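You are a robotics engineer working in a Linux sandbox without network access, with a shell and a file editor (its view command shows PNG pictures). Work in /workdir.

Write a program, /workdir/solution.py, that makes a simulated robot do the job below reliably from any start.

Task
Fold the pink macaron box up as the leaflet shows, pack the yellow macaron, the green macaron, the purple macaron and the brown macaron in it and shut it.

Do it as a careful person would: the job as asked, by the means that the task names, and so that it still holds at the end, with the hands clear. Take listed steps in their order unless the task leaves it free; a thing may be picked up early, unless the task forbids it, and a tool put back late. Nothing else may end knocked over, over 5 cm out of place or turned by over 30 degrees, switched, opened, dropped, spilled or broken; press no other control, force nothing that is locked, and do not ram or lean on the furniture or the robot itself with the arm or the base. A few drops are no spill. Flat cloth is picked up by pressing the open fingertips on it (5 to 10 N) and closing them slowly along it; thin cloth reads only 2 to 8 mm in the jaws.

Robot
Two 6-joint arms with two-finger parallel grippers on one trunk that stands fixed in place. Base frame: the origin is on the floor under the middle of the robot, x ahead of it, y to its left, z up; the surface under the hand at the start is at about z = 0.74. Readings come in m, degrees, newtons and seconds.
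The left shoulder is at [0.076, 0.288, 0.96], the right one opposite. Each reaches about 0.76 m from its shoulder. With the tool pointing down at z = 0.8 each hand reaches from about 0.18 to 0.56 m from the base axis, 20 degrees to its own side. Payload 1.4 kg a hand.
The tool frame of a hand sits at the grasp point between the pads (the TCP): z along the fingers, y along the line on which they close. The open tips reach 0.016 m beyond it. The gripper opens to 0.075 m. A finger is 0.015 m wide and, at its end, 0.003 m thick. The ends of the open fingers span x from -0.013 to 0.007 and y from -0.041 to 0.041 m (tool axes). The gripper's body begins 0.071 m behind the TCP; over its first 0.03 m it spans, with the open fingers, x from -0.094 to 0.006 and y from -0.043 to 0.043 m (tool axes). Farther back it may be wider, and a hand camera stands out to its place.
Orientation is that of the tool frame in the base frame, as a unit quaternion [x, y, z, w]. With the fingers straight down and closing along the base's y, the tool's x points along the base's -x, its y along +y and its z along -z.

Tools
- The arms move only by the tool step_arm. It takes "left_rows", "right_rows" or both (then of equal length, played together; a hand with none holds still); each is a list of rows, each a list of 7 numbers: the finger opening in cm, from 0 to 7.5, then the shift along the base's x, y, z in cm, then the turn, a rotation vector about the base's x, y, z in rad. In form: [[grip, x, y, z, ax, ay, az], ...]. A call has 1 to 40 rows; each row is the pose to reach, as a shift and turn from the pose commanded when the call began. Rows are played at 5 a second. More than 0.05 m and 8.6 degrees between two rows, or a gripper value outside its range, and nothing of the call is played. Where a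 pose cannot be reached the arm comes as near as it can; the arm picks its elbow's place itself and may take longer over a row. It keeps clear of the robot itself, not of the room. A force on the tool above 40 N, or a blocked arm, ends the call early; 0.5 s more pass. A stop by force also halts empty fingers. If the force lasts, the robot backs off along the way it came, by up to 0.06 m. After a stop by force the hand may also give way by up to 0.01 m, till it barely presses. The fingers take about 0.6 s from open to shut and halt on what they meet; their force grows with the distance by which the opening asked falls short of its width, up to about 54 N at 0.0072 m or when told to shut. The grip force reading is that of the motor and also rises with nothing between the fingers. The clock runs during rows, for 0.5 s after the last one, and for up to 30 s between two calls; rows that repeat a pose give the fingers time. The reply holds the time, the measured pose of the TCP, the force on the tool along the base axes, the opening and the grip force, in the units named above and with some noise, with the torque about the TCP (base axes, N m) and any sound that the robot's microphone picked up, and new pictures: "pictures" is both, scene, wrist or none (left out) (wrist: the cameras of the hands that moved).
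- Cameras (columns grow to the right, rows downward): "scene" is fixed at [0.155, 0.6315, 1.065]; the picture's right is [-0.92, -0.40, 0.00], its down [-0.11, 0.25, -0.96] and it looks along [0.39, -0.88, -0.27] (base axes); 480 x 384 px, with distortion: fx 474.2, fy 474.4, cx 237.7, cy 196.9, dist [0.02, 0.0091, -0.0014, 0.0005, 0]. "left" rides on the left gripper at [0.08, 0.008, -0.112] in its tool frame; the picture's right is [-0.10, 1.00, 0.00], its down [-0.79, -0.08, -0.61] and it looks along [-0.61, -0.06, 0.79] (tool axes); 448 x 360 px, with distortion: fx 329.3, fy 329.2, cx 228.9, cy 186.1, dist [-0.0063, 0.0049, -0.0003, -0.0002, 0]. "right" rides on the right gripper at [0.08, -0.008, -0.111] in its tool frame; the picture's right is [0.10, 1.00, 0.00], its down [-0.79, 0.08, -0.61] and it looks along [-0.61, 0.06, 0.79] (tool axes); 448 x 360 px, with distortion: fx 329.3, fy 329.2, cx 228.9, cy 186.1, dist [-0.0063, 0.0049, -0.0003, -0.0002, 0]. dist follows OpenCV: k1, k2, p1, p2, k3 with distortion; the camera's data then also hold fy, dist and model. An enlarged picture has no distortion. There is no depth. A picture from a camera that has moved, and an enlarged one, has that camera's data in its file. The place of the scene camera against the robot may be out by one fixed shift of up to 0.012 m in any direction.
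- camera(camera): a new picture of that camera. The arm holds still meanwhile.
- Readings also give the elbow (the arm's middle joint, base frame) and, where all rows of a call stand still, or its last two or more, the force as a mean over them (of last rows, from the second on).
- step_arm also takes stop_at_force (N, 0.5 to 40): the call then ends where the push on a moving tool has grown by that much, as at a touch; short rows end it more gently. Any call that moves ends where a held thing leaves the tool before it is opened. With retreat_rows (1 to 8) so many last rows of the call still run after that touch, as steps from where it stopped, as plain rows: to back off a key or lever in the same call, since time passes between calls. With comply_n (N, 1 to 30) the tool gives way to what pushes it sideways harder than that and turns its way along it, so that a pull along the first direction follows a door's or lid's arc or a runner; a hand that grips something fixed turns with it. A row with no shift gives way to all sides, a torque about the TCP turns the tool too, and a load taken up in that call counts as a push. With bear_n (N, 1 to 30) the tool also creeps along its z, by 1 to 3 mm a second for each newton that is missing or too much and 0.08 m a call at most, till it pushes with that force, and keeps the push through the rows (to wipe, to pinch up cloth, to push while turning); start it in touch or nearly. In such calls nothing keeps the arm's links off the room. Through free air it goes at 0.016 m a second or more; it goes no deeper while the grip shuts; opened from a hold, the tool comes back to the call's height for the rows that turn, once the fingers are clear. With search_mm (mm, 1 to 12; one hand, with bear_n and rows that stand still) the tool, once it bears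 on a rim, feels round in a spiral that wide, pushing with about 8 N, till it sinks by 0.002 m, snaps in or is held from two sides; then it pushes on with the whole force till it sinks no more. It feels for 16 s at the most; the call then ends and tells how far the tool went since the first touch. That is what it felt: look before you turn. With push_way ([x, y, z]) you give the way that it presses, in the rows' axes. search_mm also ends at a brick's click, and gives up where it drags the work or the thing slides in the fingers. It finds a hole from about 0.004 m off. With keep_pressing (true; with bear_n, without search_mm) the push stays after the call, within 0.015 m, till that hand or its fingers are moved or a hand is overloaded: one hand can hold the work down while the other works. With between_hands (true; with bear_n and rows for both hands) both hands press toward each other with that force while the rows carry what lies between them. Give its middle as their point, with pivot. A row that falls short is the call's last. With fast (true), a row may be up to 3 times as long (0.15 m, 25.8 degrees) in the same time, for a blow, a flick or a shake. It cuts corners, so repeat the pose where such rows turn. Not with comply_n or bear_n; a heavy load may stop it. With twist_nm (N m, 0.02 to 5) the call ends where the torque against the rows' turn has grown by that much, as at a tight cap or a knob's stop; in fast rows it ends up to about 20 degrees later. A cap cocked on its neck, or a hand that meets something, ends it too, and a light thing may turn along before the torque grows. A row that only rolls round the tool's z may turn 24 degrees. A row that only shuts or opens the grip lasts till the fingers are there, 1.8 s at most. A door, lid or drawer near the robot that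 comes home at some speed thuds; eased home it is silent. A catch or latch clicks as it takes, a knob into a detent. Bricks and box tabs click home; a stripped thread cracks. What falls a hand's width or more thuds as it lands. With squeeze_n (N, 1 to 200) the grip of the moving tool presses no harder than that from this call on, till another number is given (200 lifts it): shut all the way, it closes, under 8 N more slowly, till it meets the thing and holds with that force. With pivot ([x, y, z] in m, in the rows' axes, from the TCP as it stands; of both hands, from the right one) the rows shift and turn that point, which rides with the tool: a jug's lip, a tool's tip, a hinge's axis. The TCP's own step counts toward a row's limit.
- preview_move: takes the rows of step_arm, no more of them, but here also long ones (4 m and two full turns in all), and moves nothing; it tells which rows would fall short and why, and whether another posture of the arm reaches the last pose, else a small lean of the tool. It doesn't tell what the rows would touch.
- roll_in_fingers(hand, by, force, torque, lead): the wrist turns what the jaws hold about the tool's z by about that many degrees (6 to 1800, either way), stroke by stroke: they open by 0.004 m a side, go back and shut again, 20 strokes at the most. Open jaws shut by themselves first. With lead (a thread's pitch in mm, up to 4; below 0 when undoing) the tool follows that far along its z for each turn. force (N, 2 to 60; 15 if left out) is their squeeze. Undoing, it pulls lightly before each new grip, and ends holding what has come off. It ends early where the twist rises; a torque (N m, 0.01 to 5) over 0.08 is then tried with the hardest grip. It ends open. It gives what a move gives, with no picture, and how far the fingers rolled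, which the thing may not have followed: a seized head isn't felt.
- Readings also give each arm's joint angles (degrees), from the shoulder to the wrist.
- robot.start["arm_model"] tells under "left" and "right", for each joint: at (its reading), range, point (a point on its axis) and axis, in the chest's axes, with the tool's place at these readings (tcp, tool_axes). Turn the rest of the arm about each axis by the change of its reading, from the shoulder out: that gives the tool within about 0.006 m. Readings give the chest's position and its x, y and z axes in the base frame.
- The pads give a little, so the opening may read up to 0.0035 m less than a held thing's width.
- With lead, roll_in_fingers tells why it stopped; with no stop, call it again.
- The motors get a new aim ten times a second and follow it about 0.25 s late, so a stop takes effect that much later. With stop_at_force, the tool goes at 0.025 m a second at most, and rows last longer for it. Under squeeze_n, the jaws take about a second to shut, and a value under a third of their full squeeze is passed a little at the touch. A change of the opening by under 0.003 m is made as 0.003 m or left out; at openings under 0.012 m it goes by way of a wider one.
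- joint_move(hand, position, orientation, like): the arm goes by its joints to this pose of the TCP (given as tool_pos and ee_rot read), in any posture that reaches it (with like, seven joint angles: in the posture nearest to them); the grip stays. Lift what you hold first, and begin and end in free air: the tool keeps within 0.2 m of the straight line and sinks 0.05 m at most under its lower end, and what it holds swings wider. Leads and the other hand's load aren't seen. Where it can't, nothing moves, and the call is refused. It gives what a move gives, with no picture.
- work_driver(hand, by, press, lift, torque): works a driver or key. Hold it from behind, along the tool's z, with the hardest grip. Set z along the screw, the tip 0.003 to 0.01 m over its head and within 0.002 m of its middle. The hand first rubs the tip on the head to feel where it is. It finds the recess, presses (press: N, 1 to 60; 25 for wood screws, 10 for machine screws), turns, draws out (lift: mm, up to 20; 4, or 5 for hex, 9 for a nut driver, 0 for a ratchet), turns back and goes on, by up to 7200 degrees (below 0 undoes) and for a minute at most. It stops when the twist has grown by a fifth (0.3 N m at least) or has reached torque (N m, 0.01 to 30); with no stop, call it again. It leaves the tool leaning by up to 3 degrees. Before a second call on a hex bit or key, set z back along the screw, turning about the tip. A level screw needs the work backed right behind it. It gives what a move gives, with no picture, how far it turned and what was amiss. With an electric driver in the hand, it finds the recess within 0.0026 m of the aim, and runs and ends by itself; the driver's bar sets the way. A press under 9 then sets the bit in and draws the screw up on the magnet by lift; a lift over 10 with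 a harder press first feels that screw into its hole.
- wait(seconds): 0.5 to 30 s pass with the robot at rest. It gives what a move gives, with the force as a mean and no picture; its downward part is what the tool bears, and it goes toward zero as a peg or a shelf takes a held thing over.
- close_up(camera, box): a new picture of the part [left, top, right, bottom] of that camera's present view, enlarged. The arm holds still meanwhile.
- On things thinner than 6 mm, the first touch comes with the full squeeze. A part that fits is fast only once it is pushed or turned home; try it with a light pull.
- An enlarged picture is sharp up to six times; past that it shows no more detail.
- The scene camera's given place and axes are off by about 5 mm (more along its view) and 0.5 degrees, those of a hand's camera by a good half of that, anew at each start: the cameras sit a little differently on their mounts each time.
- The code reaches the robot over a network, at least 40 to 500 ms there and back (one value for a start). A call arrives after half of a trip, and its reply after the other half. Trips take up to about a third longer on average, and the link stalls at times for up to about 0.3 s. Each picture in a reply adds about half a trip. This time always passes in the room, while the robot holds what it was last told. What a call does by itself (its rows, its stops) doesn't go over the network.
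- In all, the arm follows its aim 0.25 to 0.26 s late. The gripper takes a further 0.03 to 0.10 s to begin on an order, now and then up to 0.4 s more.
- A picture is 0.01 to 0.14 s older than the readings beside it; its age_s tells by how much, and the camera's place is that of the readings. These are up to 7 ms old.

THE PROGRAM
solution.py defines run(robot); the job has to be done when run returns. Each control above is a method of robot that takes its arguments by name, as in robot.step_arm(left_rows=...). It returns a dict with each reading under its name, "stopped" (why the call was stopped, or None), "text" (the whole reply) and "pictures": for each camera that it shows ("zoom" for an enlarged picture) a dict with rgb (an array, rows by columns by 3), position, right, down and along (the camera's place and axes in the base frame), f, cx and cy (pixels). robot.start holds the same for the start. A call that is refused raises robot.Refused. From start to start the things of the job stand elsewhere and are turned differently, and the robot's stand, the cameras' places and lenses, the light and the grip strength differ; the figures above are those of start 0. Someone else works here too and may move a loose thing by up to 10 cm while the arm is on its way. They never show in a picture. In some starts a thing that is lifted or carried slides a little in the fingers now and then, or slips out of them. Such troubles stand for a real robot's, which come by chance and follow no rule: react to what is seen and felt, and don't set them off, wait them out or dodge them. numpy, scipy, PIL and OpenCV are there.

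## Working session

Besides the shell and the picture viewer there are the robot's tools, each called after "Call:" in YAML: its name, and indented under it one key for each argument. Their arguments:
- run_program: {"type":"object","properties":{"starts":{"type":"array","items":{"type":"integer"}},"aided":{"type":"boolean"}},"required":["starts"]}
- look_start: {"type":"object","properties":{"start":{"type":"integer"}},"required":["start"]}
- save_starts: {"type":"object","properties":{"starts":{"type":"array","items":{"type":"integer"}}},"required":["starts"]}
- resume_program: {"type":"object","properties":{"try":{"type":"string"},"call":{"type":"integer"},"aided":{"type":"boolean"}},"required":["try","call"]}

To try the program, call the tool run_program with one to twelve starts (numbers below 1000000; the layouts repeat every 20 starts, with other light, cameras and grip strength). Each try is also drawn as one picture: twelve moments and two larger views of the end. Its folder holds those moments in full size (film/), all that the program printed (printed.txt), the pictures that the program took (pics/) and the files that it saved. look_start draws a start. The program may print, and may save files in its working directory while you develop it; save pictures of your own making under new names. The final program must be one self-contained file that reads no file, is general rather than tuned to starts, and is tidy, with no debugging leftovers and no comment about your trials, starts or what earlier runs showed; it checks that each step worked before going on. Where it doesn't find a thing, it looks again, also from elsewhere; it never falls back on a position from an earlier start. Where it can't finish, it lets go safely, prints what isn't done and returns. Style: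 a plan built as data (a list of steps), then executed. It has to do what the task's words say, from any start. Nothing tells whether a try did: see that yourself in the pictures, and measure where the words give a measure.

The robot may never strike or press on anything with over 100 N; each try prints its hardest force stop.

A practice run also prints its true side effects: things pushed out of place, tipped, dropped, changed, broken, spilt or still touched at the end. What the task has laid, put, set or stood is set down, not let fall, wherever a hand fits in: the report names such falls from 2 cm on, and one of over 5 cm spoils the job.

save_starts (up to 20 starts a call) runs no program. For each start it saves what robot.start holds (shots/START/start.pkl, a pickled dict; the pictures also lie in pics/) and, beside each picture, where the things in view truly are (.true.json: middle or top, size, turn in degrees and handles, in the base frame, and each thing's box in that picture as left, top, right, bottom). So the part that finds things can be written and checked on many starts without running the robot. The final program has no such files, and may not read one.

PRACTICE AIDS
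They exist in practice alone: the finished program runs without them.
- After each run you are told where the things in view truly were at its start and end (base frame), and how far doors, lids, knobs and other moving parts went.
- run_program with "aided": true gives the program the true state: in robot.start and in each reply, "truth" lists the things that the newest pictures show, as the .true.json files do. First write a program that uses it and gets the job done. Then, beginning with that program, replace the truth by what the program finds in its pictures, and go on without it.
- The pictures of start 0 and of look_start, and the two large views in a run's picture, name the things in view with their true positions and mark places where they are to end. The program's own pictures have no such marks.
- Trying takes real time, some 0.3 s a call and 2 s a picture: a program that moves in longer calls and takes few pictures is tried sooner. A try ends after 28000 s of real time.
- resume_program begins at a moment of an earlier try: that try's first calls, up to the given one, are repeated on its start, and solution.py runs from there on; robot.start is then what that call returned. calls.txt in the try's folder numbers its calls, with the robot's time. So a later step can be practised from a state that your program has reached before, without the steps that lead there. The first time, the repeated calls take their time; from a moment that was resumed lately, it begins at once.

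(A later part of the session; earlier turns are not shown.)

Call:
save_starts:
  starts: [1040,1041,1042,1043,1044,1045,1046,1047,1048,1049,1050,1051,1052,1053,1054,1055,1056,1057,1058,1059]

```text
shots/1040: start.pkl, pics/000_scene.true.json, pics/000_right.true.json, pics/000_left.true.json
shots/1041: start.pkl, pics/000_scene.true.json, pics/000_right.true.json, pics/000_left.true.json
shots/1042: start.pkl, pics/000_scene.true.json, pics/000_right.true.json, pics/000_left.true.json
shots/1043: start.pkl, pics/000_scene.true.json, pics/000_right.true.json, pics/000_left.true.json
shots/1044: start.pkl, pics/000_scene.true.json, pics/000_right.true.json, pics/000_left.true.json
shots/1045: start.pkl, pics/000_scene.true.json, pics/000_right.true.json, pics/000_left.true.json
shots/1046: start.pkl, pics/000_scene.true.json, pics/000_right.true.json, pics/000_left.true.json
shots/1047: start.pkl, pics/000_scene.true.json, pics/000_right.true.json, pics/000_left.true.json
shots/1048: start.pkl, pics/000_scene.true.json, pics/000_right.true.json, pics/000_left.true.json
shots/1049: start.pkl, pics/000_scene.true.json, pics/000_right.true.json, pics/000_left.true.json
shots/1050: start.pkl, pics/000_scene.true.json, pics/000_right.true.json, pics/000_left.true.json
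shots/1051: start.pkl, pics/000_scene.true.json, pics/000_right.true.json, pics/000_left.true.json
shots/1052: start.pkl, pics/000_scene.true.json, pics/000_right.true.json, pics/000_left.true.json
shots/1053: start.pkl, pics/000_scene.true.json, pics/000_right.true.json, pics/000_left.true.json
shots/1054: start.pkl, pics/000_scene.true.json, pics/000_right.true.json, pics/000_left.true.json
shots/1055: start.pkl, pics/000_scene.true.json, pics/000_right.true.json, pics/000_left.true.json
shots/1056: start.pkl, pics/000_scene.true.json, pics/000_right.true.json, pics/000_left.true.json
shots/1057: start.pkl, pics/000_scene.true.json, pics/000_right.true.json, pics/000_left.true.json
shots/1058: start.pkl, pics/000_scene.true.json, pics/000_right.true.json, pics/000_left.true.json
shots/1059: start.pkl, pics/000_scene.true.json, pics/000_right.true.json, pics/000_left.true.json
```

```bash
cd /workdir; cat src/f_lid.py; t/tr 093_start64 14 2
```

```text
# ---------------------------------------------------------------- the back wall and the lid

END_ON = np.array([[-1., 0, 0], [0, 0, 1], [0, 1, 0]])
BEHIND, OVER_RAISED, OVER_FLAT = (-50, 320, 215, 0, 0, 25), (-50, 185, 215, -35, 5, 8), (-30, 290, 130, -90, 10, 20)
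OVER_SHUT, ON_LID = (0, 40, 150, 0, 0, 20), (-16, -163, 0, 0, -2, 30)
LID_CHOICES = grid(dict(back=(0, 48), lid=(0, 30)), 6)
SHUT_CHOICES = grid(dict(back=(30, 90), lid=(10, 90)), 10)
PINNED_CHOICES = [dict(roll=angle, back=angle, lid=0, z=76.5 * cos_sin(angle)[1]) for angle in (0, 3, 6, 9, 12)]
PINNED_CHOICES += [dict(roll=0, back=angle, lid=3, z=0) for angle in (8, 14, 20)]


def tipped(angle):
    """The box's frame when it is tipped forward over its front edge."""
    origin, axes = about(78 * Y, turn(-angle * X))
    return origin + min(angle, 3) * Z, axes


def wall_grip(tilt, opening=0, z=20):
    return *compose(tipped(tilt), (vec(0, 73, z), DOWN)), opening


def on_panel(name, angles, u, v, opening, tilt=0, roll=0, up=0):
    """A stop with the fingers on both faces of a panel, pointing toward the box."""
    return *compose(panel_frames(angles, tipped(tilt))[name], (vec(u, v, 1.5 + up), END_ON @ turn(roll * Z))), opening


def under_lid(back, lid, slope, along=15, gap=0, force=0, tilt=0):
    """A stop with the shut fingers, at this slope, against the lid's outer face."""
    place, axes = compose(panel_frames(dict(back=back, lid=lid), tipped(tilt))['lid'], (vec(0, -124.7 - along, -2.5 - gap), np.eye(3)))
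    return place, turn(-20 * cos_sin(slope)[0] * Z) @ lean(0, 0, slope - 90), 0, force * axes[:, 2]


def take_box(job, z=20):
    """Takes the double front wall in the left hand."""
    if job.carrying:
        if 4 < job.left.width < 14:
            return
        release_box(job)
    job.inspect(job.left, ACROSS)
    job.hover(job.left, (vec(0, 73, 85), DOWN, 36))
    job.move(job.left, wall_grip(0, 36, z), wall_grip(0, 0, z), step=15, hold=4, squeeze_n=35)
    job.carrying = z
    if not 4 < job.left.width < 14:
        raise Trouble('the front wall is not in the fingers')


def working_x(job, wanted=340):
    """The x nearest to the wanted one that keeps the box on the table and off the plate."""
    return np.clip(wanted, job.plate - 215, job.plate - 112)


def carry_box(job, y, yaw=0, z=20, x=340):
    job.move(job.left, wall_grip(3, 0, z))
    job.believe(x=working_x(job, x), y=y, yaw=yaw)
    job.move(job.left, wall_grip(3, 0, z), wall_grip(0, 0, z), step=15)


def release_box(job):
    place = job.left.aimed()
    job.move(job.left, (place, None, 26), hold=2, squeeze_n=200)
    job.carrying = 0
    job.rise(job.left)


def raise_back(job):
    """Tips the box forward, gets a finger under the back wall's top and folds the wall up as the box comes down."""
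    left, right = job.arms
    job.park(right, BEHIND)
    take_box(job)
    carry_box(job, 20)
    job.move(right, (vec(0, -360, 130), lean(0, 0, -30), 0), (vec(0, -350, 60), lean(0, 0, -55)))
    job.move(left, *map(wall_grip, (3, 14, 28, 42)))
    job.move(right, under_lid(0, 0, 20, 100, 80, tilt=42), under_lid(0, 0, 14, gap=15, tilt=42))
    way = ((0, 3, 14, 42), (8, 8, 14, 31), (18, 10, 14, 20), (28, 10, 14, 10), (40, 10, 15, -2))
    job.move_both({right: [under_lid(back, lid, slope, force=min(back / 4, 3.5), tilt=tilt) for back, lid, slope, tilt in way],
                   left: [wall_grip(tilt) for *_, tilt in way]}, step=50, angle=12)
    job.move(right, *(under_lid(back, 10, slope, force=3.8) for back, slope in ((55, 20), (72, 28), (90, 35))), step=6)
    job.move_both({right: [under_lid(72, 10, 28), under_lid(55, 10, 20), under_lid(42, 10, 15), under_lid(36, 10, 15, 50, 22)],
                   left: [wall_grip(0)]}, step=8)
    job.believe(back=36, lid=10)
    job.move(right, under_lid(36, 10, 20, 100, 65), under_lid(36, 10, 30, 200, 70), under_lid(36, 10, 35, 240, 0))


def bend_wing(job, side):
    """Takes a wing of the raised lid between the fingers and rolls it round its crease."""
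    arm, s, name = job.right, SIDES[side], f'{side} wing'
    take_box(job)
    tilt, roll, first = (0, 0, 0) if side == 'far' else (12, -180, 45)
    carry_box(job, *((90, 0) if side == 'far' else (100, -10)))
    job.move(job.left, wall_grip(tilt))

    def wing(angle, v=-232, opening=0):
        return on_panel(name, {**job.box, name: angle}, 86 * s, v, opening, tilt, roll)

    def beyond(u, roll):
        return on_panel('lid', job.box, u, -345, 70, tilt, roll)

    way = [beyond(0, 0)] + ([] if side == 'far' else [beyond(0, -45), beyond(-40, -90)])
    job.move(arm, *way)
    job.move(arm, wing(first, -335, 70), wing(first, opening=70), wing(first), step=20, hold=3)
    job.move(arm, *map(wing, range(130, first, -10)[::-1]))
    job.move(arm, *map(wing, range(120, 69, -10)), wing(70, opening=20), wing(70, -335, 20), step=15)
    job.move(arm, *way[::-1][:2])
    job.move(job.left, wall_grip(0))
    job.believe(**{name: 68})


def bend_flap(job):
    """Takes the tuck flap between the fingers and bends it over while laying the lid down."""
    arm = job.right
    take_box(job)
    carry_box(job, 60, x=320)
    back, lid = job.angle('back'), job.angle('lid')

    def flap(angle, lowered=1, opening=0, v=-278):
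        return on_panel('flap', dict(back=back + (4 - back) * lowered, lid=lid * (1 - lowered), flap=angle), -20, v, opening)

    job.move(arm, flap(0, 0, 70, -345))
    job.move(arm, flap(0, 0, 70), flap(0, 0), step=15, hold=3)
    job.move(arm, *(flap(7 * k, k / 10) for k in range(1, 11)), *map(flap, range(75, 131, 5)))
    job.move(arm, *map(flap, range(120, 69, -10)), flap(70, 1, 30), flap(70, 1, 30, -330))
    job.believe(back=16, lid=4, flap=67)


def pin_lid(job):
    """Presses the lid flat on the table with the left hand, which lifts the box's front a little."""
    arm = job.left
    if job.carrying:
        release_box(job)
    job.park(job.right, OVER_FLAT)
    spot, axes = mirrored(arm, ON_LID)
    job.move(arm, (spot + vec(0, 43, 110), axes, 0), (spot + 45 * Z,))
    job.move(arm, (spot + 14 * Z,), step=5)
    job.holder = arm
    job.bear(arm, spot + 7 * Z, 22)
    job.believe(back=7, lid=0)
    job.observe([job.right], PINNED_CHOICES)


def press_wing(job, side):
    """Folds a wing flat on the pinned lid, so that it springs back to upright only."""
    arm, s, name = job.right, SIDES[side], f'{side} wing'
    if job.holder is None:
        pin_lid(job)
    crease = Crease(67.2 * s, -220, (s, 0))
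    arm.tip = vec(7, -37.5 * s, 16)
    job.move(arm, (crease.point(30, 75), lean(90, 7 * s, -30), 75), (crease.point(30, 28),))
    job.track(arm, [crease.behind(angle, 31, force) for angle, force in
                    ((70, 0), (90, 2.5), (110, 4.5), (130, 6), (145, 7), (158, 8), (168, 10), (174, 13))])
    job.move(arm, *(crease.behind(angle, 33) for angle in (165, 145, 120, 95)), (crease.point(12, 76),), step=8)
    job.believe(**{name: 96})


def unpin_lid(job):
    job.park(job.right, BEHIND)
    if job.holder:
        place = job.left.aimed()
        job.move(job.left, (place,), (place + 3 * Z,), (place + vec(0, 15, 40),), (vec(0, -100, 110),), step=12)
    job.holder = None
    job.believe(back=14, lid=3)


def shut_lid(job):
    """Pushes the lid down with one hand while a leaning finger of the other guides the flap in behind the front wall."""
    left, right = job.arms

    def horn(angle, out=0, force=0):
        c, s = cos_sin(angle)
        opening = 9.8 * c + 21.2 * s + 2.5
        return vec(0, 78 - opening / 2 * c + out * s, 30 + opening / 2 * s + out * c), lean(0, 0, angle), opening, -force * Y

    def lid(angle, slope, force=0, forward=0, back=90, gap=0):
        place, axes, opening, push = under_lid(back, angle, slope, 48, gap, force)
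        return place, axes, opening, push + forward * Y

    job.park_away(right)
    take_box(job, 30)
    carry_box(job, 70, z=30)
    job.park(right, BEHIND)
    job.move(right, under_lid(36, 10, 35, 240, 0), under_lid(36, 10, 30, 200, 70), under_lid(36, 10, 20, 100, 65))
    job.move(right, lid(10, 15, back=36, gap=12), step=15)
    job.move(right, lid(10, 15, back=38), lid(13, 20, 1.5, back=55), lid(16, 28, 2.5, back=72), lid(19, 35, 3, back=88), step=6)
    job.move(right, lid(26, 40, 4.5), step=4)
    job.move(left, *(horn(angle, force=2) for angle in (0, 12, 25, 38, 50)), angle=4)
    job.move(right, lid(42, 48, 4.5), lid(55, 54, 4.5), lid(68, 58, 5), step=3)
    for leaning, angle, force, forward in ((40, 68, 6, 0), (30, 68, 7, 1), (20, 70, 8, 1), (16, 76, 10, 1), (20, 80, 11, 1)):
        job.move_both({left: [horn(leaning)], right: [lid(angle, 60, force, forward)]}, step=2, angle=3, hold=2)
    job.move_both({left: [horn(28), horn(28, 10), horn(28, 60)], right: [lid(82, 62, 8, 2)]}, step=6, squeeze_n=200)
    job.carrying = 0
    job.move(right, lid(86, 65, 9, 2), lid(90, 65, 12, 2), step=3, hold=3)
    job.move(right, lid(90, 65), lid(90, 65, gap=60), step=3)
    job.believe(back=89, lid=91, flap=87)


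def press_lid(job):
    """Presses a lid that is nearly shut down and forward, close to its flap."""
    arm = job.right
    job.park(job.left, ASIDE)
    job.park(arm, OVER_SHUT)
    job.hover(arm, (vec(0, 30, 110), lean(0, 0, -20), 0))
    job.move(arm, *((vec(0, v, z), None, None, force * vec(0, .15, -1)) for v, z, force in ((34, 80, 0), (38, 54, 10), (40, 50, 18))),
             step=3, hold=3)
    job.move(arm, (vec(0, 40, 54),), (vec(0, 40, 110),), step=6)
    job.believe(back=89, lid=91)
287 crease_ridge l aim [-4 113.3 88.8] off [-1.2 -0.3 -1 ] felt [-0 0 1] w25.1 g0 T-0.7
290 OBS 13 145 0.69 x=360(355) y=14(12) yaw=-4(-5) fbe=88(82) nea=87(90) nbe=89(86) fro=22(26) rid=70(59) inn=-5(1) 1s
290 == 10 set the far side upright t=530
290 == 11 set the near side upright t=530
292 square_side l aim [-72 40 36] off [-0.5 0.9 1 ] felt [4 -2 -3] ff [3 0 0] w59.3 g1 T-0.4
293 square_side l aim [-92 40 36] off [-0.8 1.1 0.1] felt [-5 3 4] w58.9 g0 T0.4
296 OBS 14 285 0.83 x=362(355) y=17(12) yaw=-4(-5) fbe=88(82) nbe=89(86) rid=63(59) inn=3(1) 0s
296 == 12 roll the inner wall into its slots t=544
298 lift_wall l aim [0 170 105] off [-0.2 0.8 -1.7] felt [1 0 -1] w55.9 g0 T0.3
299 lift_wall l aim [0 115 49] off [-1.3 1 -0.1] felt [3 2 -2] w71.1 g0 T0.2
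300 roll_front l aim [-0 68 65] off [-0.3 -0.5 -0.6] felt [-3 -3 3] ff [0 -4 0] w74.1 g1 T-0.7
301 track l aim [-0 66 57.5] off [-0.7 -1.3 1.1] felt [0 -1 4] ff [0 -4.5 0 ] w60.0 g0 T-0.8
302 track l aim [0.5 65.6 50.6] off [0.7 -0.8 2.1] felt [-1 -3 4] ff [0 -4.5 0 ] w51.7 g0 T-1.1
303 track l aim [-0.4 63.3 43.2] off [2 -3.2 1.7] felt [-3 -1 2] ff [0 -3 -2] w43.3 g0 T-0.3
304 ! stopped in row 12 (left hand): the held thing left the tool
305 roll_front l aim [0 66 16] off [0.8 -4 -0.4] felt [-1 1 -4] ff [0 -1 -2] w25.1 g2 T1.7
--
428 track r aim [63.2 -219.7 33 ] off [4.1 -0.3 -1.6] felt [-5 -0 5] ff [-2.5 0 0 ] w74.9 g1 T-0.2
429 track r aim [53.7 -219.7 32.5] off [4.2 0 -2.2] felt [-7 -0 3] ff [-4.2 0 -1.5] w74.9 g1 T0.7
430 track r aim [44.2 -220 28.3] off [5.9 -0.1 -1.9] felt [-8 0 3] ff [-4.6 0 -3.9] w74.9 g1 T1.0
431 track r aim [37.1 -219.9 22.4] off [4.1 -0.3 -2.3] felt [-6 -0 2] ff [-4 0 -5.7] w74.9 g0 T1.2
432 track r aim [34.6 -219.7 16.7] off [-0.4 -1.4 -4.9] felt [-2 1 -1] ff [-3 0 -7.4] w74.9 g0 T1.4
433 track r aim [36.6 -218.9 13.8] off [-2.9 -2.3 -4.4] felt [-1 -0 -3] ff [-2.1 0 -9.8] w74.9 g0 T1.3
434 track r aim [38.8 -217.9 10.7] off [-6.2 -2.6 -3.8] felt [0 1 -8] ff [-1.4 0 -12.9] w74.9 g0 T2.2
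435 press_wing r aim [79.2 -220 76 ] off [-0.2 0.4 0.1] felt [-1 0 1] w74.9 g0 T-0.8
438 OBS 26 196 0.86 x=320(314) y=58(56) yaw=0(0) fbe=86(89) nbe=83(89) inn=96(90) bac=10(8) 0s
438 == 19 crease the near wing t=826
439 press_wing r aim [-97.2 -220 28 ] off [-2.1 0.4 1.2] felt [-1 -1 2] w74.9 g0 T0.6
440 track r aim [-79.2 -220 30.1] off [-2.7 -1 -0.4] felt [4 2 -4] w74.9 g0 T-0.5
441 track r aim [-63.9 -218.4 33.1] off [-0.8 -1 -1 ] felt [2 0 -2] ff [2.5 0 0 ] w74.9 g0 T-0.5
442 track r aim [-56.4 -218.9 32.1] off [-5.6 -1.6 -1 ] felt [7 1 -3] ff [4.2 0 -1.5] w74.9 g1 T-1.0
443 ! right hand out of reach, approached as far as the arm can: row 1 (row 1: the arm would meet the other arm; short by 0.006 m and 1.0 degrees)
443 track r aim [-56.2 -219.4 31.5] off [0 0 0] felt [7 1 0] w74.9 g1 T-1.2
```

```bash
cd /workdir; sed -n '/== 19/,$p' runs/093_start64/log.txt | cut -c1-220 | head -70; cat t/dry.py; cat t/dry_extra.py; cat t/room.py
```

```text
438 == 19 crease the near wing t=826
438 -- try 1
439    press_wing r aim [ -97.2 -220.    28. ] off [-2.1  0.4  1.2] felt [-1. -1.  2.] ff [0. 0. 0.] w74.9 g0 T0.6
440    track r aim [ -79.2 -220.    30.1] off [-2.7 -1.  -0.4] felt [ 4.  2. -4.] ff [0. 0. 0.] w74.9 g0 T-0.5
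441    track r aim [ -63.9 -218.4   33.1] off [-0.8 -1.  -1. ] felt [ 2.  0. -2.] ff [2.5 0.  0. ] w74.9 g0 T-0.5
442    track r aim [ -56.4 -218.9   32.1] off [-5.6 -1.6 -1. ] felt [ 7.  1. -3.] ff [ 4.2  0.  -1.5] w74.9 g1 T-1.0
443    ! right hand out of reach, approached as far as the arm can: row 1 (row 1: the arm would meet the other arm; short by 0.006 m and 1.0 degrees)
443    track r aim [ -56.2 -219.4   31.5] off [0. 0. 0.] felt [7. 1. 0.] ff [0. 0. 0.] w74.9 g1 T-1.2
443 TROUBLE a pose was out of reach
444    back_off r aim [ -19.3 -214.3   39.4] off [ 0.  -0.1  0. ] felt [6. 1. 0.] ff [0. 0. 0.] w74.9 g1 T-1.1
445    back_off r aim [ -26.1 -244.1  101. ] off [15.  1.  4.] felt [ 2. -1.  0.] ff [0. 0. 0.] w74.9 g0 T-0.9
446    withdraw r aim [ -26.1 -350.   111. ] off [13.6  2.6  3.4] felt [ 4. -1. -2.] ff [0. 0. 0.] w74.9 g0 T-0.7
447    rise r aim [ -26.1 -350.   114. ] off [13.3  2.3  5. ] felt [ 0. -0. -1.] ff [0. 0. 0.] w74.9 g0 T-0.5
448    park r aim [ -50. -320.  215.] off [12.3  4.1  2.1] felt [ 3.  1. -1.] ff [0. 0. 0.] w74.9 g0 T-0.2
450    park r aim [ -50. -320.  215.] off [-0.7 -0.5 -1.4] felt [-3. -0.  2.] ff [0. 0. 0.] w74.9 g0 T0.1
451    back_off l aim [ -17.8 -162.9    3.2] off [-2.4 -6.6  3.4] felt [-2.  2. -2.] ff [0. 0. 0.] w11.8 g0 T2.0
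452    back_off l aim [ -19.5 -132.9   65.1] off [ 2.2  2.6 -0.3] felt [-0.  0.  2.] ff [0. 0. 0.] w11.8 g0 T-0.8
453    rise l aim [ -19.5 -132.9   95. ] off [ 1.6 -0.2  1.6] felt [-1.  0.  1.] ff [0. 0. 0.] w11.8 g0 T-0.7
454    park l aim [  0. 210. 150.] off [-1.  -2.1 -0.9] felt [ 3. -2. -2.] ff [0. 0. 0.] w74.9 g0 T-0.3
456 OBS 27 356 0.91 x=320(314) y=59(59) yaw=-0(0) rid=84(89) inn=96(90) lid=-3(-1) 0s
457    rise r aim [ -49.1 -322.1  218. ] off [-0.9 -0.4 -0.6] felt [-0.  1.  0.] ff [0. 0. 0.] w74.9 g0 T-0.4
458    park r aim [ -30. -290.  130.] off [ 0.1 -0.3 -1.9] felt [-1. -0.  2.] ff [0. 0. 0.] w74.9 g0 T0.3
459 OBS 28 243 0.83 x=321(314) y=62(59) yaw=-0(0) rid=84(89) inn=96(90) bac=8 lid=0(-1) 0s
459 -- try 2
460    rise r aim [ -31.  -292.1  133. ] off [-1.3 -0.1 -0.1] felt [-1.  1.  0.] ff [0. 0. 0.] w74.9 g0 T-0.4
461    park r aim [ -30. -290.  130.] off [-2.3  0.7 -0.7] felt [0. 0. 1.] ff [0. 0. 0.] w74.9 g0 T0.3
462    pin_lid l aim [ -16. -163.   45.] off [-0.1  0.2 -0.6] felt [ 3. -2. -1.] ff [0. 0. 0.] w0.0 g46 T0.1
463    pin_lid l aim [ -16. -163.   14.] off [-1.5  2.2  0.3] felt [-1.  1. -0.] ff [0. 0. 0.] w0.0 g46 T1.1
464    touch l aim [ -16. -163.    9.] off [-1.8  2.  -0.4] felt [ 1. -1. -1.] ff [0. 0. 0.] w0.0 g46 T0.4
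465    touch l aim [ -16. -163.    7.] off [-2.1  0.9 -1.1] felt [ 2. -2. -1.] ff [0. 0. 0.] w0.0 g46 T0.4
466    touch l aim [ -16.  -163.     5.8] off [-1.8  1.2 -1.4] felt [ 1. -1. -0.] ff [0. 0. 0.] w0.0 g46 T0.4
467    touch l aim [ -16.  -163.     4.6] off [-1.8  1.3 -0.7] felt [ 1. -0. -1.] ff [0. 0. 0.] w0.0 g46 T0.8
468    touch l aim [ -16.  -163.     3.4] off [-1.5  1.3 -0.1] felt [ 1. -0. -3.] ff [0. 0. 0.] w0.0 g46 T1.6
469    touch l aim [ -16.  -163.     2.2] off [-1.6  1.3  0.8] felt [ 1. -1. -4.] ff [0. 0. 0.] w0.0 g46 T1.9
470    bear l aim [ -16. -163.    3.] off [-5.2  0.4  1.2] felt [  0.  -2. -19.] ff [  0.   0. -22.] w0.0 g46 T8.6
471 OBS 29 205 0.84 x=319(314) y=61(58) yaw=0(0) fbe=86(89) nbe=81(89) inn=96(90) bac=3(9) 0s
472    press_wing r aim [ -97.2 -220.    28. ] off [-3.9 -2.2 -1.2] felt [-1.  1.  2.] ff [0. 0. 0.] w74.9 g0 T0.3
473    track r aim [ -79.2 -220.    30.1] off [-3.8 -0.8 -0.5] felt [ 5.  2. -4.] ff [0. 0. 0.] w74.9 g0 T-0.5
474    track r aim [ -62.6 -218.6   33.1] off [-6.3 -3.2 -0.5] felt [ 7.  1. -2.] ff [2.5 0.  0. ] w74.9 g1 T-1.2
475    track r aim [ -51.7 -217.2   31.6] off [-7.2 -3.7 -1.6] felt [ 7.  2. -3.] ff [ 4.2  0.  -1.5] w74.9 g1 T-1.3
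476    ! right hand out of reach, approached as far as the arm can: row 1 (row 1: the arm would meet the other arm; short by 0.006 m and 1.0 degrees)
476    track r aim [ -52.4 -219.5   30.8] off [0. 0. 0.] felt [7. 1. 1.] ff [0. 0. 0.] w74.9 g2 T-1.2
476 TROUBLE a pose was out of reach
477    back_off r aim [ -15.4 -214.3   38.3] off [ 0.1 -0.   0.1] felt [ 7.  1. -0.] ff [0. 0. 0.] w74.9 g1 T-1.1
478    ! right hand out of reach, approached as far as the arm can: row 1 (row 1: the arm would meet the other arm; short by 0.011 m and 1.0 degrees)
478    back_off r aim [ -15.3 -214.3   38.4] off [0. 0. 0.] felt [ 7.  1. -0.] ff [0. 0. 0.] w74.9 g1 T-1.1
479    withdraw r aim [ -15.3 -350.    48.4] off [13.7  3.8  6.2] felt [ 3. -1. -3.] ff [0. 0. 0.] w74.9 g0 T-0.4
480    rise r aim [ -15.3 -350.    95. ] off [14.9  2.8  7.1] felt [ 1.  1. -1.] ff [0. 0. 0.] w74.9 g0 T-0.6
481    park r aim [ -50. -320.  215.] off [14.6  3.   4. ] felt [ 3.  0. -1.] ff [0. 0. 0.] w74.9 g0 T-0.2
483    park r aim [ -50. -320.  215.] off [-0.4 -0.2 -1.4] felt [1. 0. 1.] ff [0. 0. 0.] w74.9 g0 T0.3
484    back_off l aim [ -15.4 -162.5    3. ] off [-0.9 -5.   4.4] felt [-0.  1. -1.] ff [0. 0. 0.] w12.5 g0 T1.1
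485    back_off l aim [ -17.2 -132.5   64.9] off [ 0.6  0.6 -0.7] felt [-2.  3.  1.] ff [0. 0. 0.] w12.9 g0 T-0.1
486    rise l aim [ -17.2 -132.5   95. ] off [0.6 0.2 0.4] felt [-3.  3.  1.] ff [0. 0. 0.] w12.9 g0 T-0.4
487    park l aim [  0. 210. 150.] off [-0.6  1.1 -0.1] felt [ 4. -2. -2.] ff [0. 0. 0.] w74.9 g0 T-0.3
489 OBS 30 381 0.89 x=319(314) y=61(60) yaw=0(0) rid=84(89) inn=96(90) bac=11 lid=-3(-1) 0s
490    rise r aim [ -48.6 -319.6  218. ] off [-1.6 -0.  -1. ] felt [-1.  1.  0.] ff [0. 0. 0.] w74.9 g0 T-0.4
491    park r aim [ -30. -290.  130.] off [ 1.1 -1.3 -1. ] felt [-1.  0.  1.] ff [0. 0. 0.] w74.9 g0 T0.3
492 OBS 31 237 0.83 x=320(314) y=63(60) yaw=-0(0) rid=84(89) inn=96(90) bac=9 lid=0(-1) 0s
492 -- try 3
493    rise r aim [ -30.2 -292.1  133. ] off [ 0.8 -0.4  0.4] felt [-1.  1.  0.] ff [0. 0. 0.] w74.9 g0 T-0.4
494    park r aim [ -30. -290.  130.] off [ 0.6  0.  -1.3] felt [0. 0. 1.] ff [0. 0. 0.] w74.9 g0 T0.3
495    pin_lid l aim [ -16. -163.   45.] off [-0.2  0.2 -1.3] felt [ 3. -3. -1.] ff [0. 0. 0.] w0.0 g46 T-0.0
496    pin_lid l aim [ -16. -163.   14.] off [-1.7  1.  -1.2] felt [ 0.  1. -1.] ff [0. 0. 0.] w0.0 g46 T1.0
497    touch l aim [ -16. -163.    9.] off [-1.6  0.9 -0.7] felt [-0.  1. -1.] ff [0. 0. 0.] w0.0 g46 T1.2
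498    touch l aim [ -16. -163.    7.] off [-1.7  0.6 -0.4] felt [-1.  1. -1.] ff [0. 0. 0.] w0.0 g46 T1.2
499    touch l aim [ -16.  -163.     5.8] off [-1.6  0.5  0. ] felt [-1.  1. -1.] ff [0. 0. 0.] w0.0 g46 T1.1
500    touch l aim [ -16.  -163.     4.6] off [-1.9  1.1 -0.2] felt [-0.  1. -1.] ff [0. 0. 0.] w0.0 g46 T1.1
501    touch l aim [ -16.  -163.     3.4] off [-1.6  1.   0.1] felt [ 3. -3. -1.] ff [0. 0. 0.] w0.0 g46 T0.4
502    touch l aim [ -16.  -163.     2.2] off [-2.   0.9  1.1] felt [ 1. -1. -3.] ff [0. 0. 0.] w0.0 g46 T1.5
503    touch l aim [ -16. -163.    1.] off [-2.2  0.8  1.6] felt [ 2. -5. -7.] ff [0. 0. 0.] w0.0 g46 T2.7
"dry.py layout.. : kinematic margins per step"
from base import *
from scipy.spatial import cKDTree
S=load(); Rot=S.Rotation; J=S.JOINTS
class Fake:
    class Refused(Exception): pass
    def __init__(s,n):
        s.start=start(n); s.ch={h:S.Chain(s.start['arm_model'][h],np.array(s.start['chest position'])) for h in('left','right')}; s.q={h:c.rest.copy() for h,c in s.ch.items()}; s.g={h:75 for h in s.ch}; s.bad={}; s.n=0
    def reply(s):
        r=dict(text='',stopped=None)
        for h,c in s.ch.items():
            t,R=c.forward(s.q[h])[:2]; r.update({h+'_tool_pos':t/1000,h+'_ee_rot':Rot.from_matrix(R).as_quat(),h+'_force':[0,0,0],h+'_moment':[0,0,0],h+'_joint angles':np.insert(np.degrees(s.q[h]),2,0),h+'_grip_width':s.g[h]/1000,h+'_grasp_force':0})
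        return r
    def check(s,miss):
        C={};Lk={};o={'reach':5.5-miss}
        def put(k,v): o[k]=min(o.get(k,999),v)
        for a in s.job.arms:
            h=a.name; q=s.q[h]; t,R,P,A=s.ch[h].forward(q); X,nf=hand(s.g[h],a.side); W=X@R.T+t
            put('plat'+h[0],np.hypot(np.maximum(W[:,0]-146,0),np.maximum(W[:,2]-844,0)).min()-20)
            l=[P[2],P[3],t+R@[-42.5,0,-167],t+R@[-42.5,0,-131]]; Lk[h]=np.vstack([x+(y-x)*np.linspace(0,1,12)[:,None] for x,y in zip(l,l[1:])])
            t,R=a.tool(a.aim if 0 else q); C[h]=W=X@R.T+t; put('low'+h[0],W[nf:,2].min()-15)
            m=np.minimum(np.degrees(q)-LIM[:,0],LIM[:,1]-np.degrees(q)); put('J%d'%(m.argmin()+1)+h[0],m.min()-5); put('elbow'+h[0],160-np.degrees(q[2]))
            put('leaf'+h[0],(s.job.plate+75+.3*W[:,2]-W[:,0])[W[:,2]<230].min(initial=99)-3)
        o['hands']=cKDTree(C['left']).query(C['right'])[0].min()-8; o['links']=np.linalg.norm(Lk['left'][:,None]-Lk['right'],axis=2).min()-142
        f=sys._getframe()
        while f.f_code.co_name not in('move_both',): f=f.f_back
        while f.f_code.co_name in('move','move_both','track','touch'): f=f.f_back
        if f.f_code.co_name in('park','rise','hover_over','steer','pick_macaron','set_down','carry_box') or f.f_code.co_name=='raise_back' and 0:
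            key=tuple(s.job.box.items())
            if key!=s.__dict__.get('key'):
                fr=S.panel_frames(s.job.box,S.box_frame(s.job.box)); s.key=key; s.tree=cKDTree(np.vstack([boxpts(p.corners.min(0),p.corners.max(0),7)@fr[n][1].T+fr[n][0] for n,p in S.PANELS.items() if n!='floor']))
            for h,W in C.items():
                W=W[W[:,2]>60]; o['card'+h[0]]=s.tree.query(W)[0].min()-8 if not(h=='left' and (s.job.carrying or f.f_code.co_name=='rise') or s.job.holder and s.job.holder.name==h) else 99
        for k,v in o.items():
            if v<min(5,s.bad.get(k,(99,))[0]): s.bad[k]=(int(np.floor(v)),f.f_code.co_name+':%d'%(f.f_lineno-f.f_code.co_firstlineno))
    def step_arm(s,**kw):
        s.n+=1; T0={h:c.forward(s.q[h])[:2] for h,c in s.ch.items()}; n=max(len(kw.get(h+'_rows',[])) for h in s.ch); last=None
        for i in range(n):
            miss=0
            for h,c in s.ch.items():
                if h+'_rows' in kw:
                    r=np.array(kw[h+'_rows'][i]); p=T0[h][0]+r[1:4]*10; s.q[h]=c.solve(p,S.exp_turn(r[4:])@T0[h][1],s.q[h]); s.g[h]=r[0]*10
            qq=np.r_[s.q['left'],s.q['right']]
            if last is None or i==n-1 or abs(qq-last).max()>.05: s.check(0); last=qq
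        return s.reply()
    def __getattr__(s,k):
        def f(**kw): s.n+=1; return s.reply()
        return f
def dry(n,only=None):
    f=Fake(n); job=f.job=S.Job(f); x,y,yaw,mx,my=LAY[n]; job.plate=mx-35
    ys=sorted(t['centre'][1]*1000 for g in glob.glob(f'/workdir/shots/{n}/pics/*.true.json') for t in json.load(open(g))['things'] if t['name']=='macaron')
    job.macarons={c:S.vec(mx,ys[-1]-80*i,6) for i,c in enumerate(S.MACARONS)}
    S.Job.observe=lambda *a,**k:[None]
    def touch(self,arm,p,n=0): self.move(arm,(p-5*S.Z,)); return p[2]-5
    S.Job.touch=touch; S.Arm.felt=lambda a:(a.push,a.aimed()); S.Arm.at=lambda a:a.aimed()
    if os.path.exists('/workdir/t/dry_extra.py'): exec(open('/workdir/t/dry_extra.py').read(),dict(S=S,np=np,job=job))
    for a in job.arms: f.q[a.name]=q=a.solve(*S.mirrored(a,S.HOME),a.q); a.q=q; a.settle(q)
    job.believe(x=x,y=y,yaw=yaw); out=[]
    for i,st in list(enumerate(S.build_plan()))[1:]:
        if only and i>=only[1]: break
        f.bad={}
        if only and i<only[0]:
            if i==only[0]-1: job.believe(x=min(355,job.plate-122),y=20,yaw=0,back=36*(i>12),lid=10*(i>12),**(dict(far=90,near=90,front=90,ridge=90,inner=90,**{f'{s} {e} ear':90 for s in('far','near') for e in('front','back')}) if i>11 else {}),**({'flap':67,'far wing':97,'near wing':97} if i>17 else {}))
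            continue
        if i==1 and not st.needed(job): continue
        try: st.act(job); st.look(job)
        except S.Trouble as e: out.append(f'{i} TROUBLE {e}')
        if f.bad: out.append(f'| {i} {getattr(st.act,"func",st.act).__name__} '+' '.join(f'{k}={v[0]}@{v[1]}' for k,v in f.bad.items()))
    print('LAYOUT',n,LAY[n][:4],'calls',f.n,*out,sep=' ')
only=[tuple(map(int,a.split('-'))) for a in sys.argv[1:] if '-' in a]
for n in sys.argv[1:]:
    if '-' not in n: dry(int(n),only and only[0])
S.Job.observe=lambda self,arms,*k:[None]
ALL=dict(job.macarons)
def fm(view,colour,h=6):
    return [(1,ALL[colour])] if h==6 else [(1,S.compose(S.box_frame(job.box),(S.SLOTS[S.MACARONS.index(colour)],np.eye(3)))[0])]*(colour not in job.macarons)
S.find_macarons=fm; S.Hands.look=lambda *a:None
_r=getattr(S.Arm,'read0',S.Arm.read); S.Arm.read0=_r
def rd(a,r):
    _r(a,r)
    import sys; f=sys._getframe()
    while f:
        if f.f_code.co_name in('pick_macaron','take_box','pack_macaron') and a.width<1: a.width=46 if f.f_code.co_name[0]=='p' else 9; break
        f=f.f_back
S.Arm.read=rd
_p=getattr(S,'pry0',S.pry); S.pry0=_p
def pry(job,arm,c,*a):
    _p(job,arm,c,*a); job.believe(**{{1:'far',-1:'near',0:'ridge'}[int(c.outward[0])]:10})
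S.pry=pry
"room.py step x,y,yaw ... : margins of one step with the box at a given place"
import sys; args=sys.argv[1:]; sys.argv=sys.argv[:1]
from dry import *
def room(i,x,y,yaw,n=1,plate=425):
    f=Fake(n); job=f.job=S.Job(f); job.plate=plate
    S.Job.observe=lambda *a,**k:[None]
    def touch(self,arm,p,n=0): self.move(arm,(p-5*S.Z,)); return p[2]-5
    S.Job.touch=touch; S.Arm.felt=lambda a:(a.push,a.aimed()); S.Arm.at=lambda a:a.aimed()
    def station(job,worker,work):
        if job.holder is not job.hands.other(worker): S.pin(job,job.hands.other(worker))
    S.station=station; S.working_x=lambda job,w=340:x
    for a in job.arms: f.q[a.name]=q=a.solve(*S.mirrored(a,S.HOME),a.q); a.q=q; a.settle(q)
    job.believe(x=x,y=y,yaw=yaw,back=36*(i>13),lid=10*(i>13),**(dict(far=90) if i>1 else {}),**(dict(near=90) if i>2 else {}),**(dict(front=90,ridge=90,inner=90,**{f'{s} {e} ear':90 for s in('far','near') for e in('front','back')}) if i>11 else {}),**({'flap':67,'far wing':97,'near wing':97} if i>18 else {}))
    st=S.build_plan()[i]; st.act(job); st.look(job)
    print(i,(x,y,yaw),' '.join(f'{k}={v[0]}@{v[1]}' for k,v in f.bad.items() if k[:4] not in('card',)))
if __name__=='__main__':
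    for a in args[1:]: room(int(args[0]),*map(int,a.split(',')))
```

```bash
cd /workdir; cat src/x_looks.py src/y_plan.py; for r in runs/09[23]_start*; do echo $r $(grep -A0 -m1 -E "^[0-9]+ OBS.*bac" <(sed -n '/== 18/,/== 20/p' $r/log.txt) | cut -c1-90) $(grep -c "meet the other" $r/log.txt); done
```

```text
# ---------------------------------------------------------------- looking at the result, and letting go

def look_along(job, hand, scans):
    job.inspect(getattr(job, hand), ALONG, *scans)


def look_at_front(job, scans):
    job.inspect(job.left, ACROSS, *scans)


def look_at_raised_lid(job, scans):
    job.park(job.right, BEHIND)
    job.inspect(job.right, OVER_RAISED, *scans)
    job.park(job.right, BEHIND)


def look_at_flat_lid(job, scans):
    job.inspect(job.right, OVER_FLAT, *scans)


def look_from_both_sides(job, pose, scans):
    job.park(job.right, pose)
    job.park(job.left, ACROSS)
    job.observe(job.arms, *scans)


def back_off(job, arm):
    """Opens a hand a little and draws it back along its fingers."""
    arm.tip = FINGERTIP
    place, axes = arm.pose(arm.aim)
    opening = None if arm is job.loaded else min(arm.width + 12, 75)
    job.move(arm, (place, None, opening), hold=2, **({} if arm is job.loaded else dict(squeeze_n=200)))
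    job.move(arm, (place - 60 * axes[:, 2] + 10 * Z,), step=10)


def withdraw(job):
    """Gets both hands clear of the box after a trouble."""
    if not job.box:
        return
    job.believe()
    lid_up = job.angle(*FRONT) > 240
    for arm in sorted(job.arms[::-1], key=lambda arm: arm is job.holder):
        with suppress(Trouble):
            if arm is job.left and job.carrying:
                job.move(arm, wall_grip(0, 0, job.carrying), step=10, angle=4)
                release_box(job)
            else:
                back_off(job, arm)
        with suppress(Trouble):
            place = arm.aimed()
            if arm is job.right and lid_up and place[1] < -76 and abs(place[0]) < 120:
                job.move(arm, (vec(place[0], -350, place[2] + 10),))
            job.park(arm, BEHIND if arm is job.right and lid_up else ASIDE)
    job.holder, job.carrying = None, 0
    with suppress(Trouble):
        job.observe(job.arms)


# ---------------------------------------------------------------- the plan

# A step is done once, then looked at, and done again while its check fails.
Step = namedtuple('Step', 'name act look check tries needed', defaults=[3, lambda job: True])


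def stands(creases, low, high=180):
    """A check that these creases together are folded so far."""
    return lambda job: low <= job.angle(*creases) <= high


def latched(job):
    return 'click' in job.hands.heard and 255 < job.angle(*FRONT) < 285


def shut(job):
    return job.angle('back') > 82 and job.angle('back', 'lid') > 175


def tray_steps():
    for side in SIDES:
        yield Step(f'fold the {side} side up', partial(fold_side, side=side),
                   partial(look_along, hand='right', scans=[side_choices(side)]), stands([side], 85), 7)
    for side, end in (('near', 'back'), ('far', 'back'), ('far', 'front'), ('near', 'front')):
        ear = f'{side} {end} ear'
        yield Step(f'fold the {ear} in', partial(fold_ear, side=side, end=end),
                   partial(look_along, hand='left' if end == 'front' else 'right', scans=[grid({ear: (-40, 110)})]),
                   stands([ear], 65), 4)
    look_at_strip = partial(look_at_front, scans=[STRIP_CHOICES])
    yield Step('raise the front wall', raise_front, look_at_strip, stands(FRONT, 35), 6)
    yield Step('crease the top of the front wall', crease_ridge, look_at_strip, stands(['ridge', 'inner'], 42))
    for side in SIDES:
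        yield Step(f'set the {side} side upright', partial(square_side, side=side),
                   partial(look_along, hand='left', scans=[grid({side: (75, 95)})]), stands([side], 84), 3, stands([side], 0, 87))
    look_at_wall = partial(look_at_front, scans=[FRONT_CHOICES])
    yield Step('roll the inner wall into its slots', roll_front, look_at_wall, latched, 5)
    yield Step('seat the front wall', seat_front, look_at_wall, stands(FRONT, 255, 285), 1)


def lid_steps():
    look_at_back = partial(look_at_raised_lid, scans=[LID_CHOICES])
    yield Step('raise the back wall', raise_back, look_at_back, stands(['back'], 26), 4)
    for side in SIDES:
        wing = f'{side} wing'
        yield Step(f'bend the {wing} of the lid', partial(bend_wing, side=side),
                   partial(look_at_raised_lid, scans=[grid({wing: (0, 90)})]), stands([wing], 50), 4)
    yield Step('bend the tuck flap', bend_flap,
               partial(look_at_raised_lid, scans=[LID_CHOICES, grid(dict(flap=(0, 90)))]), stands(['flap'], 55), 4)
    for side in SIDES:
        wing = f'{side} wing'
        yield Step(f'crease the {wing}', partial(press_wing, side=side),
                   partial(look_at_flat_lid, scans=[PINNED_CHOICES, grid({wing: (0, 110)})]), stands([wing], 88), 4)
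    yield Step('let the lid go', unpin_lid, partial(look_from_both_sides, pose=BEHIND, scans=[LID_CHOICES]),
               stands(FRONT, 255, 285), 2)
    yield Step('raise the back wall again', raise_back, look_at_back, stands(['back'], 26), 4)


def build_plan():
    plan = [Step('find the blank and the macarons', survey, lambda job: None, lambda job: bool(job.box)),
            Step('make room to fold', nudge_plate, look_at_plate, lambda job: job.plate > 408, 2, lambda job: job.plate < NARROW),
            *tray_steps(), *lid_steps()]
    plan += [Step(f'pack the {colour} macaron', partial(pack_macaron, colour=colour), look_inside,
                  lambda job, colour=colour: colour in job.packed, 5) for colour in MACARONS]
    look_at_lid = partial(look_from_both_sides, pose=ASIDE, scans=[SHUT_CHOICES])
    plan += [Step('shut the lid', shut_lid, look_at_lid, stands(['back', 'lid'], 130, 200), 4),
             Step('press the lid home', press_lid, look_at_lid, shut, 3, lambda job: not shut(job))]
    return plan


def attempt(job, name, action):
    """Says whether an action went through; after a trouble, the hands are drawn back."""
    try:
        action(job)
        return True
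    except Trouble as trouble:
        print(f'{name}: {trouble}')
        withdraw(job)
        return False


def perform(job, step):
    """Tries a step till its check holds; says whether it does."""
    if not step.needed(job):
        return True
    for _ in range(step.tries):
        attempt(job, step.name, step.act)
        if any(attempt(job, step.name, step.look) for _ in range(2)) and step.check(job):
            return True
    return False


def run(robot):
    job, plan = Job(robot), build_plan()
    for number, step in enumerate(plan):
        if not perform(job, step):
            attempt(job, 'put the macaron back', put_back)
            withdraw(job)
            print('Not done: ' + '; '.join(step.name for step in plan[number:]))
            return
    print('The box is folded, packed and shut.')
runs/092_start56 830 OBS 44 197 0.81 x=315(313) y=61(59) yaw=-0(-1) fbe=85(89) nbe=84(89) inn=104(90) bac=3 0
runs/092_start60 399 OBS 23 159 0.77 x=321(326) y=56(55) yaw=-0(0) nbe=84(89) inn=88(92) bac=13(8) 0s 0
runs/092_start61 586 OBS 31 202 0.76 x=324(318) y=58(61) yaw=0(0) fbe=87(90) nbe=86(90) bac=14(7) 0s 0
runs/092_start72 421 OBS 24 183 0.71 x=341(340) y=57(53) yaw=1(2) fbe=85(88) inn=88(98) bac=12(4) lid=-0(6) 0
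runs/092_start76 682 OBS 34 161 0.79 x=313(313) y=61(60) yaw=0(-1) fbe=86(90) nbe=84(90) inn=96(88) bac=3(8 0
runs/092_start78 482 OBS 28 191 0.76 x=323(317) y=59(61) yaw=-0(0) fbe=84(88) nbe=85(90) inn=96(89) bac=12( 0
runs/093_start62 0
runs/093_start63 417 OBS 24 169 0.70 x=320(324) y=58(58) yaw=-0(-1) nbe=84(89) inn=96(91) bac=12(4) 0s 0
runs/093_start64 425 OBS 25 171 0.74 x=321(314) y=58(56) yaw=0(0) fbe=86(89) nbe=83(89) inn=96(90) bac=12(8 5
runs/093_start65 435 OBS 25 180 0.77 x=318(311) y=60(60) yaw=1(0) nbe=83(89) inn=88(103) bac=12(4) lid=-0(8 0
runs/093_start66 411 OBS 24 158 0.72 x=320(322) y=57(58) yaw=0(-1) fbe=83(87) nbe=86(89) inn=96(89) bac=13( 0
runs/093_start67 511 OBS 29 207 0.74 x=324(324) y=59(55) yaw=0(1) fbe=85(89) nbe=83(90) bac=3(7) fw=99(98) 0
runs/093_start68 473 OBS 27 190 0.80 x=353(348) y=60(57) yaw=-0(-1) fbe=87(90) nbe=85(89) inn=96(88) bac=10 0
runs/093_start69 442 OBS 25 166 0.71 x=322(318) y=56(57) yaw=0(1) fbe=85(89) nbe=85(90) bac=13(9) 0s 0
runs/093_start70 408 OBS 24 177 0.67 x=318(316) y=56(56) yaw=0(1) nbe=85(89) inn=96(88) bac=13(8) 0s 0
runs/093_start71 504 OBS 29 176 0.76 x=323(320) y=59(62) yaw=0(0) fbe=86(89) nbe=85(89) bac=12(4) 0s 0
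runs/093_start73 488 OBS 29 191 0.82 x=322(317) y=58(61) yaw=-0(0) fbe=86(90) nbe=85(89) inn=104(89) bac=9( 0
runs/093_start74 446 OBS 25 155 0.67 x=345(344) y=57(59) yaw=0(0) fbe=86(90) nbe=84(90) inn=96(88) bac=12(9 0
```

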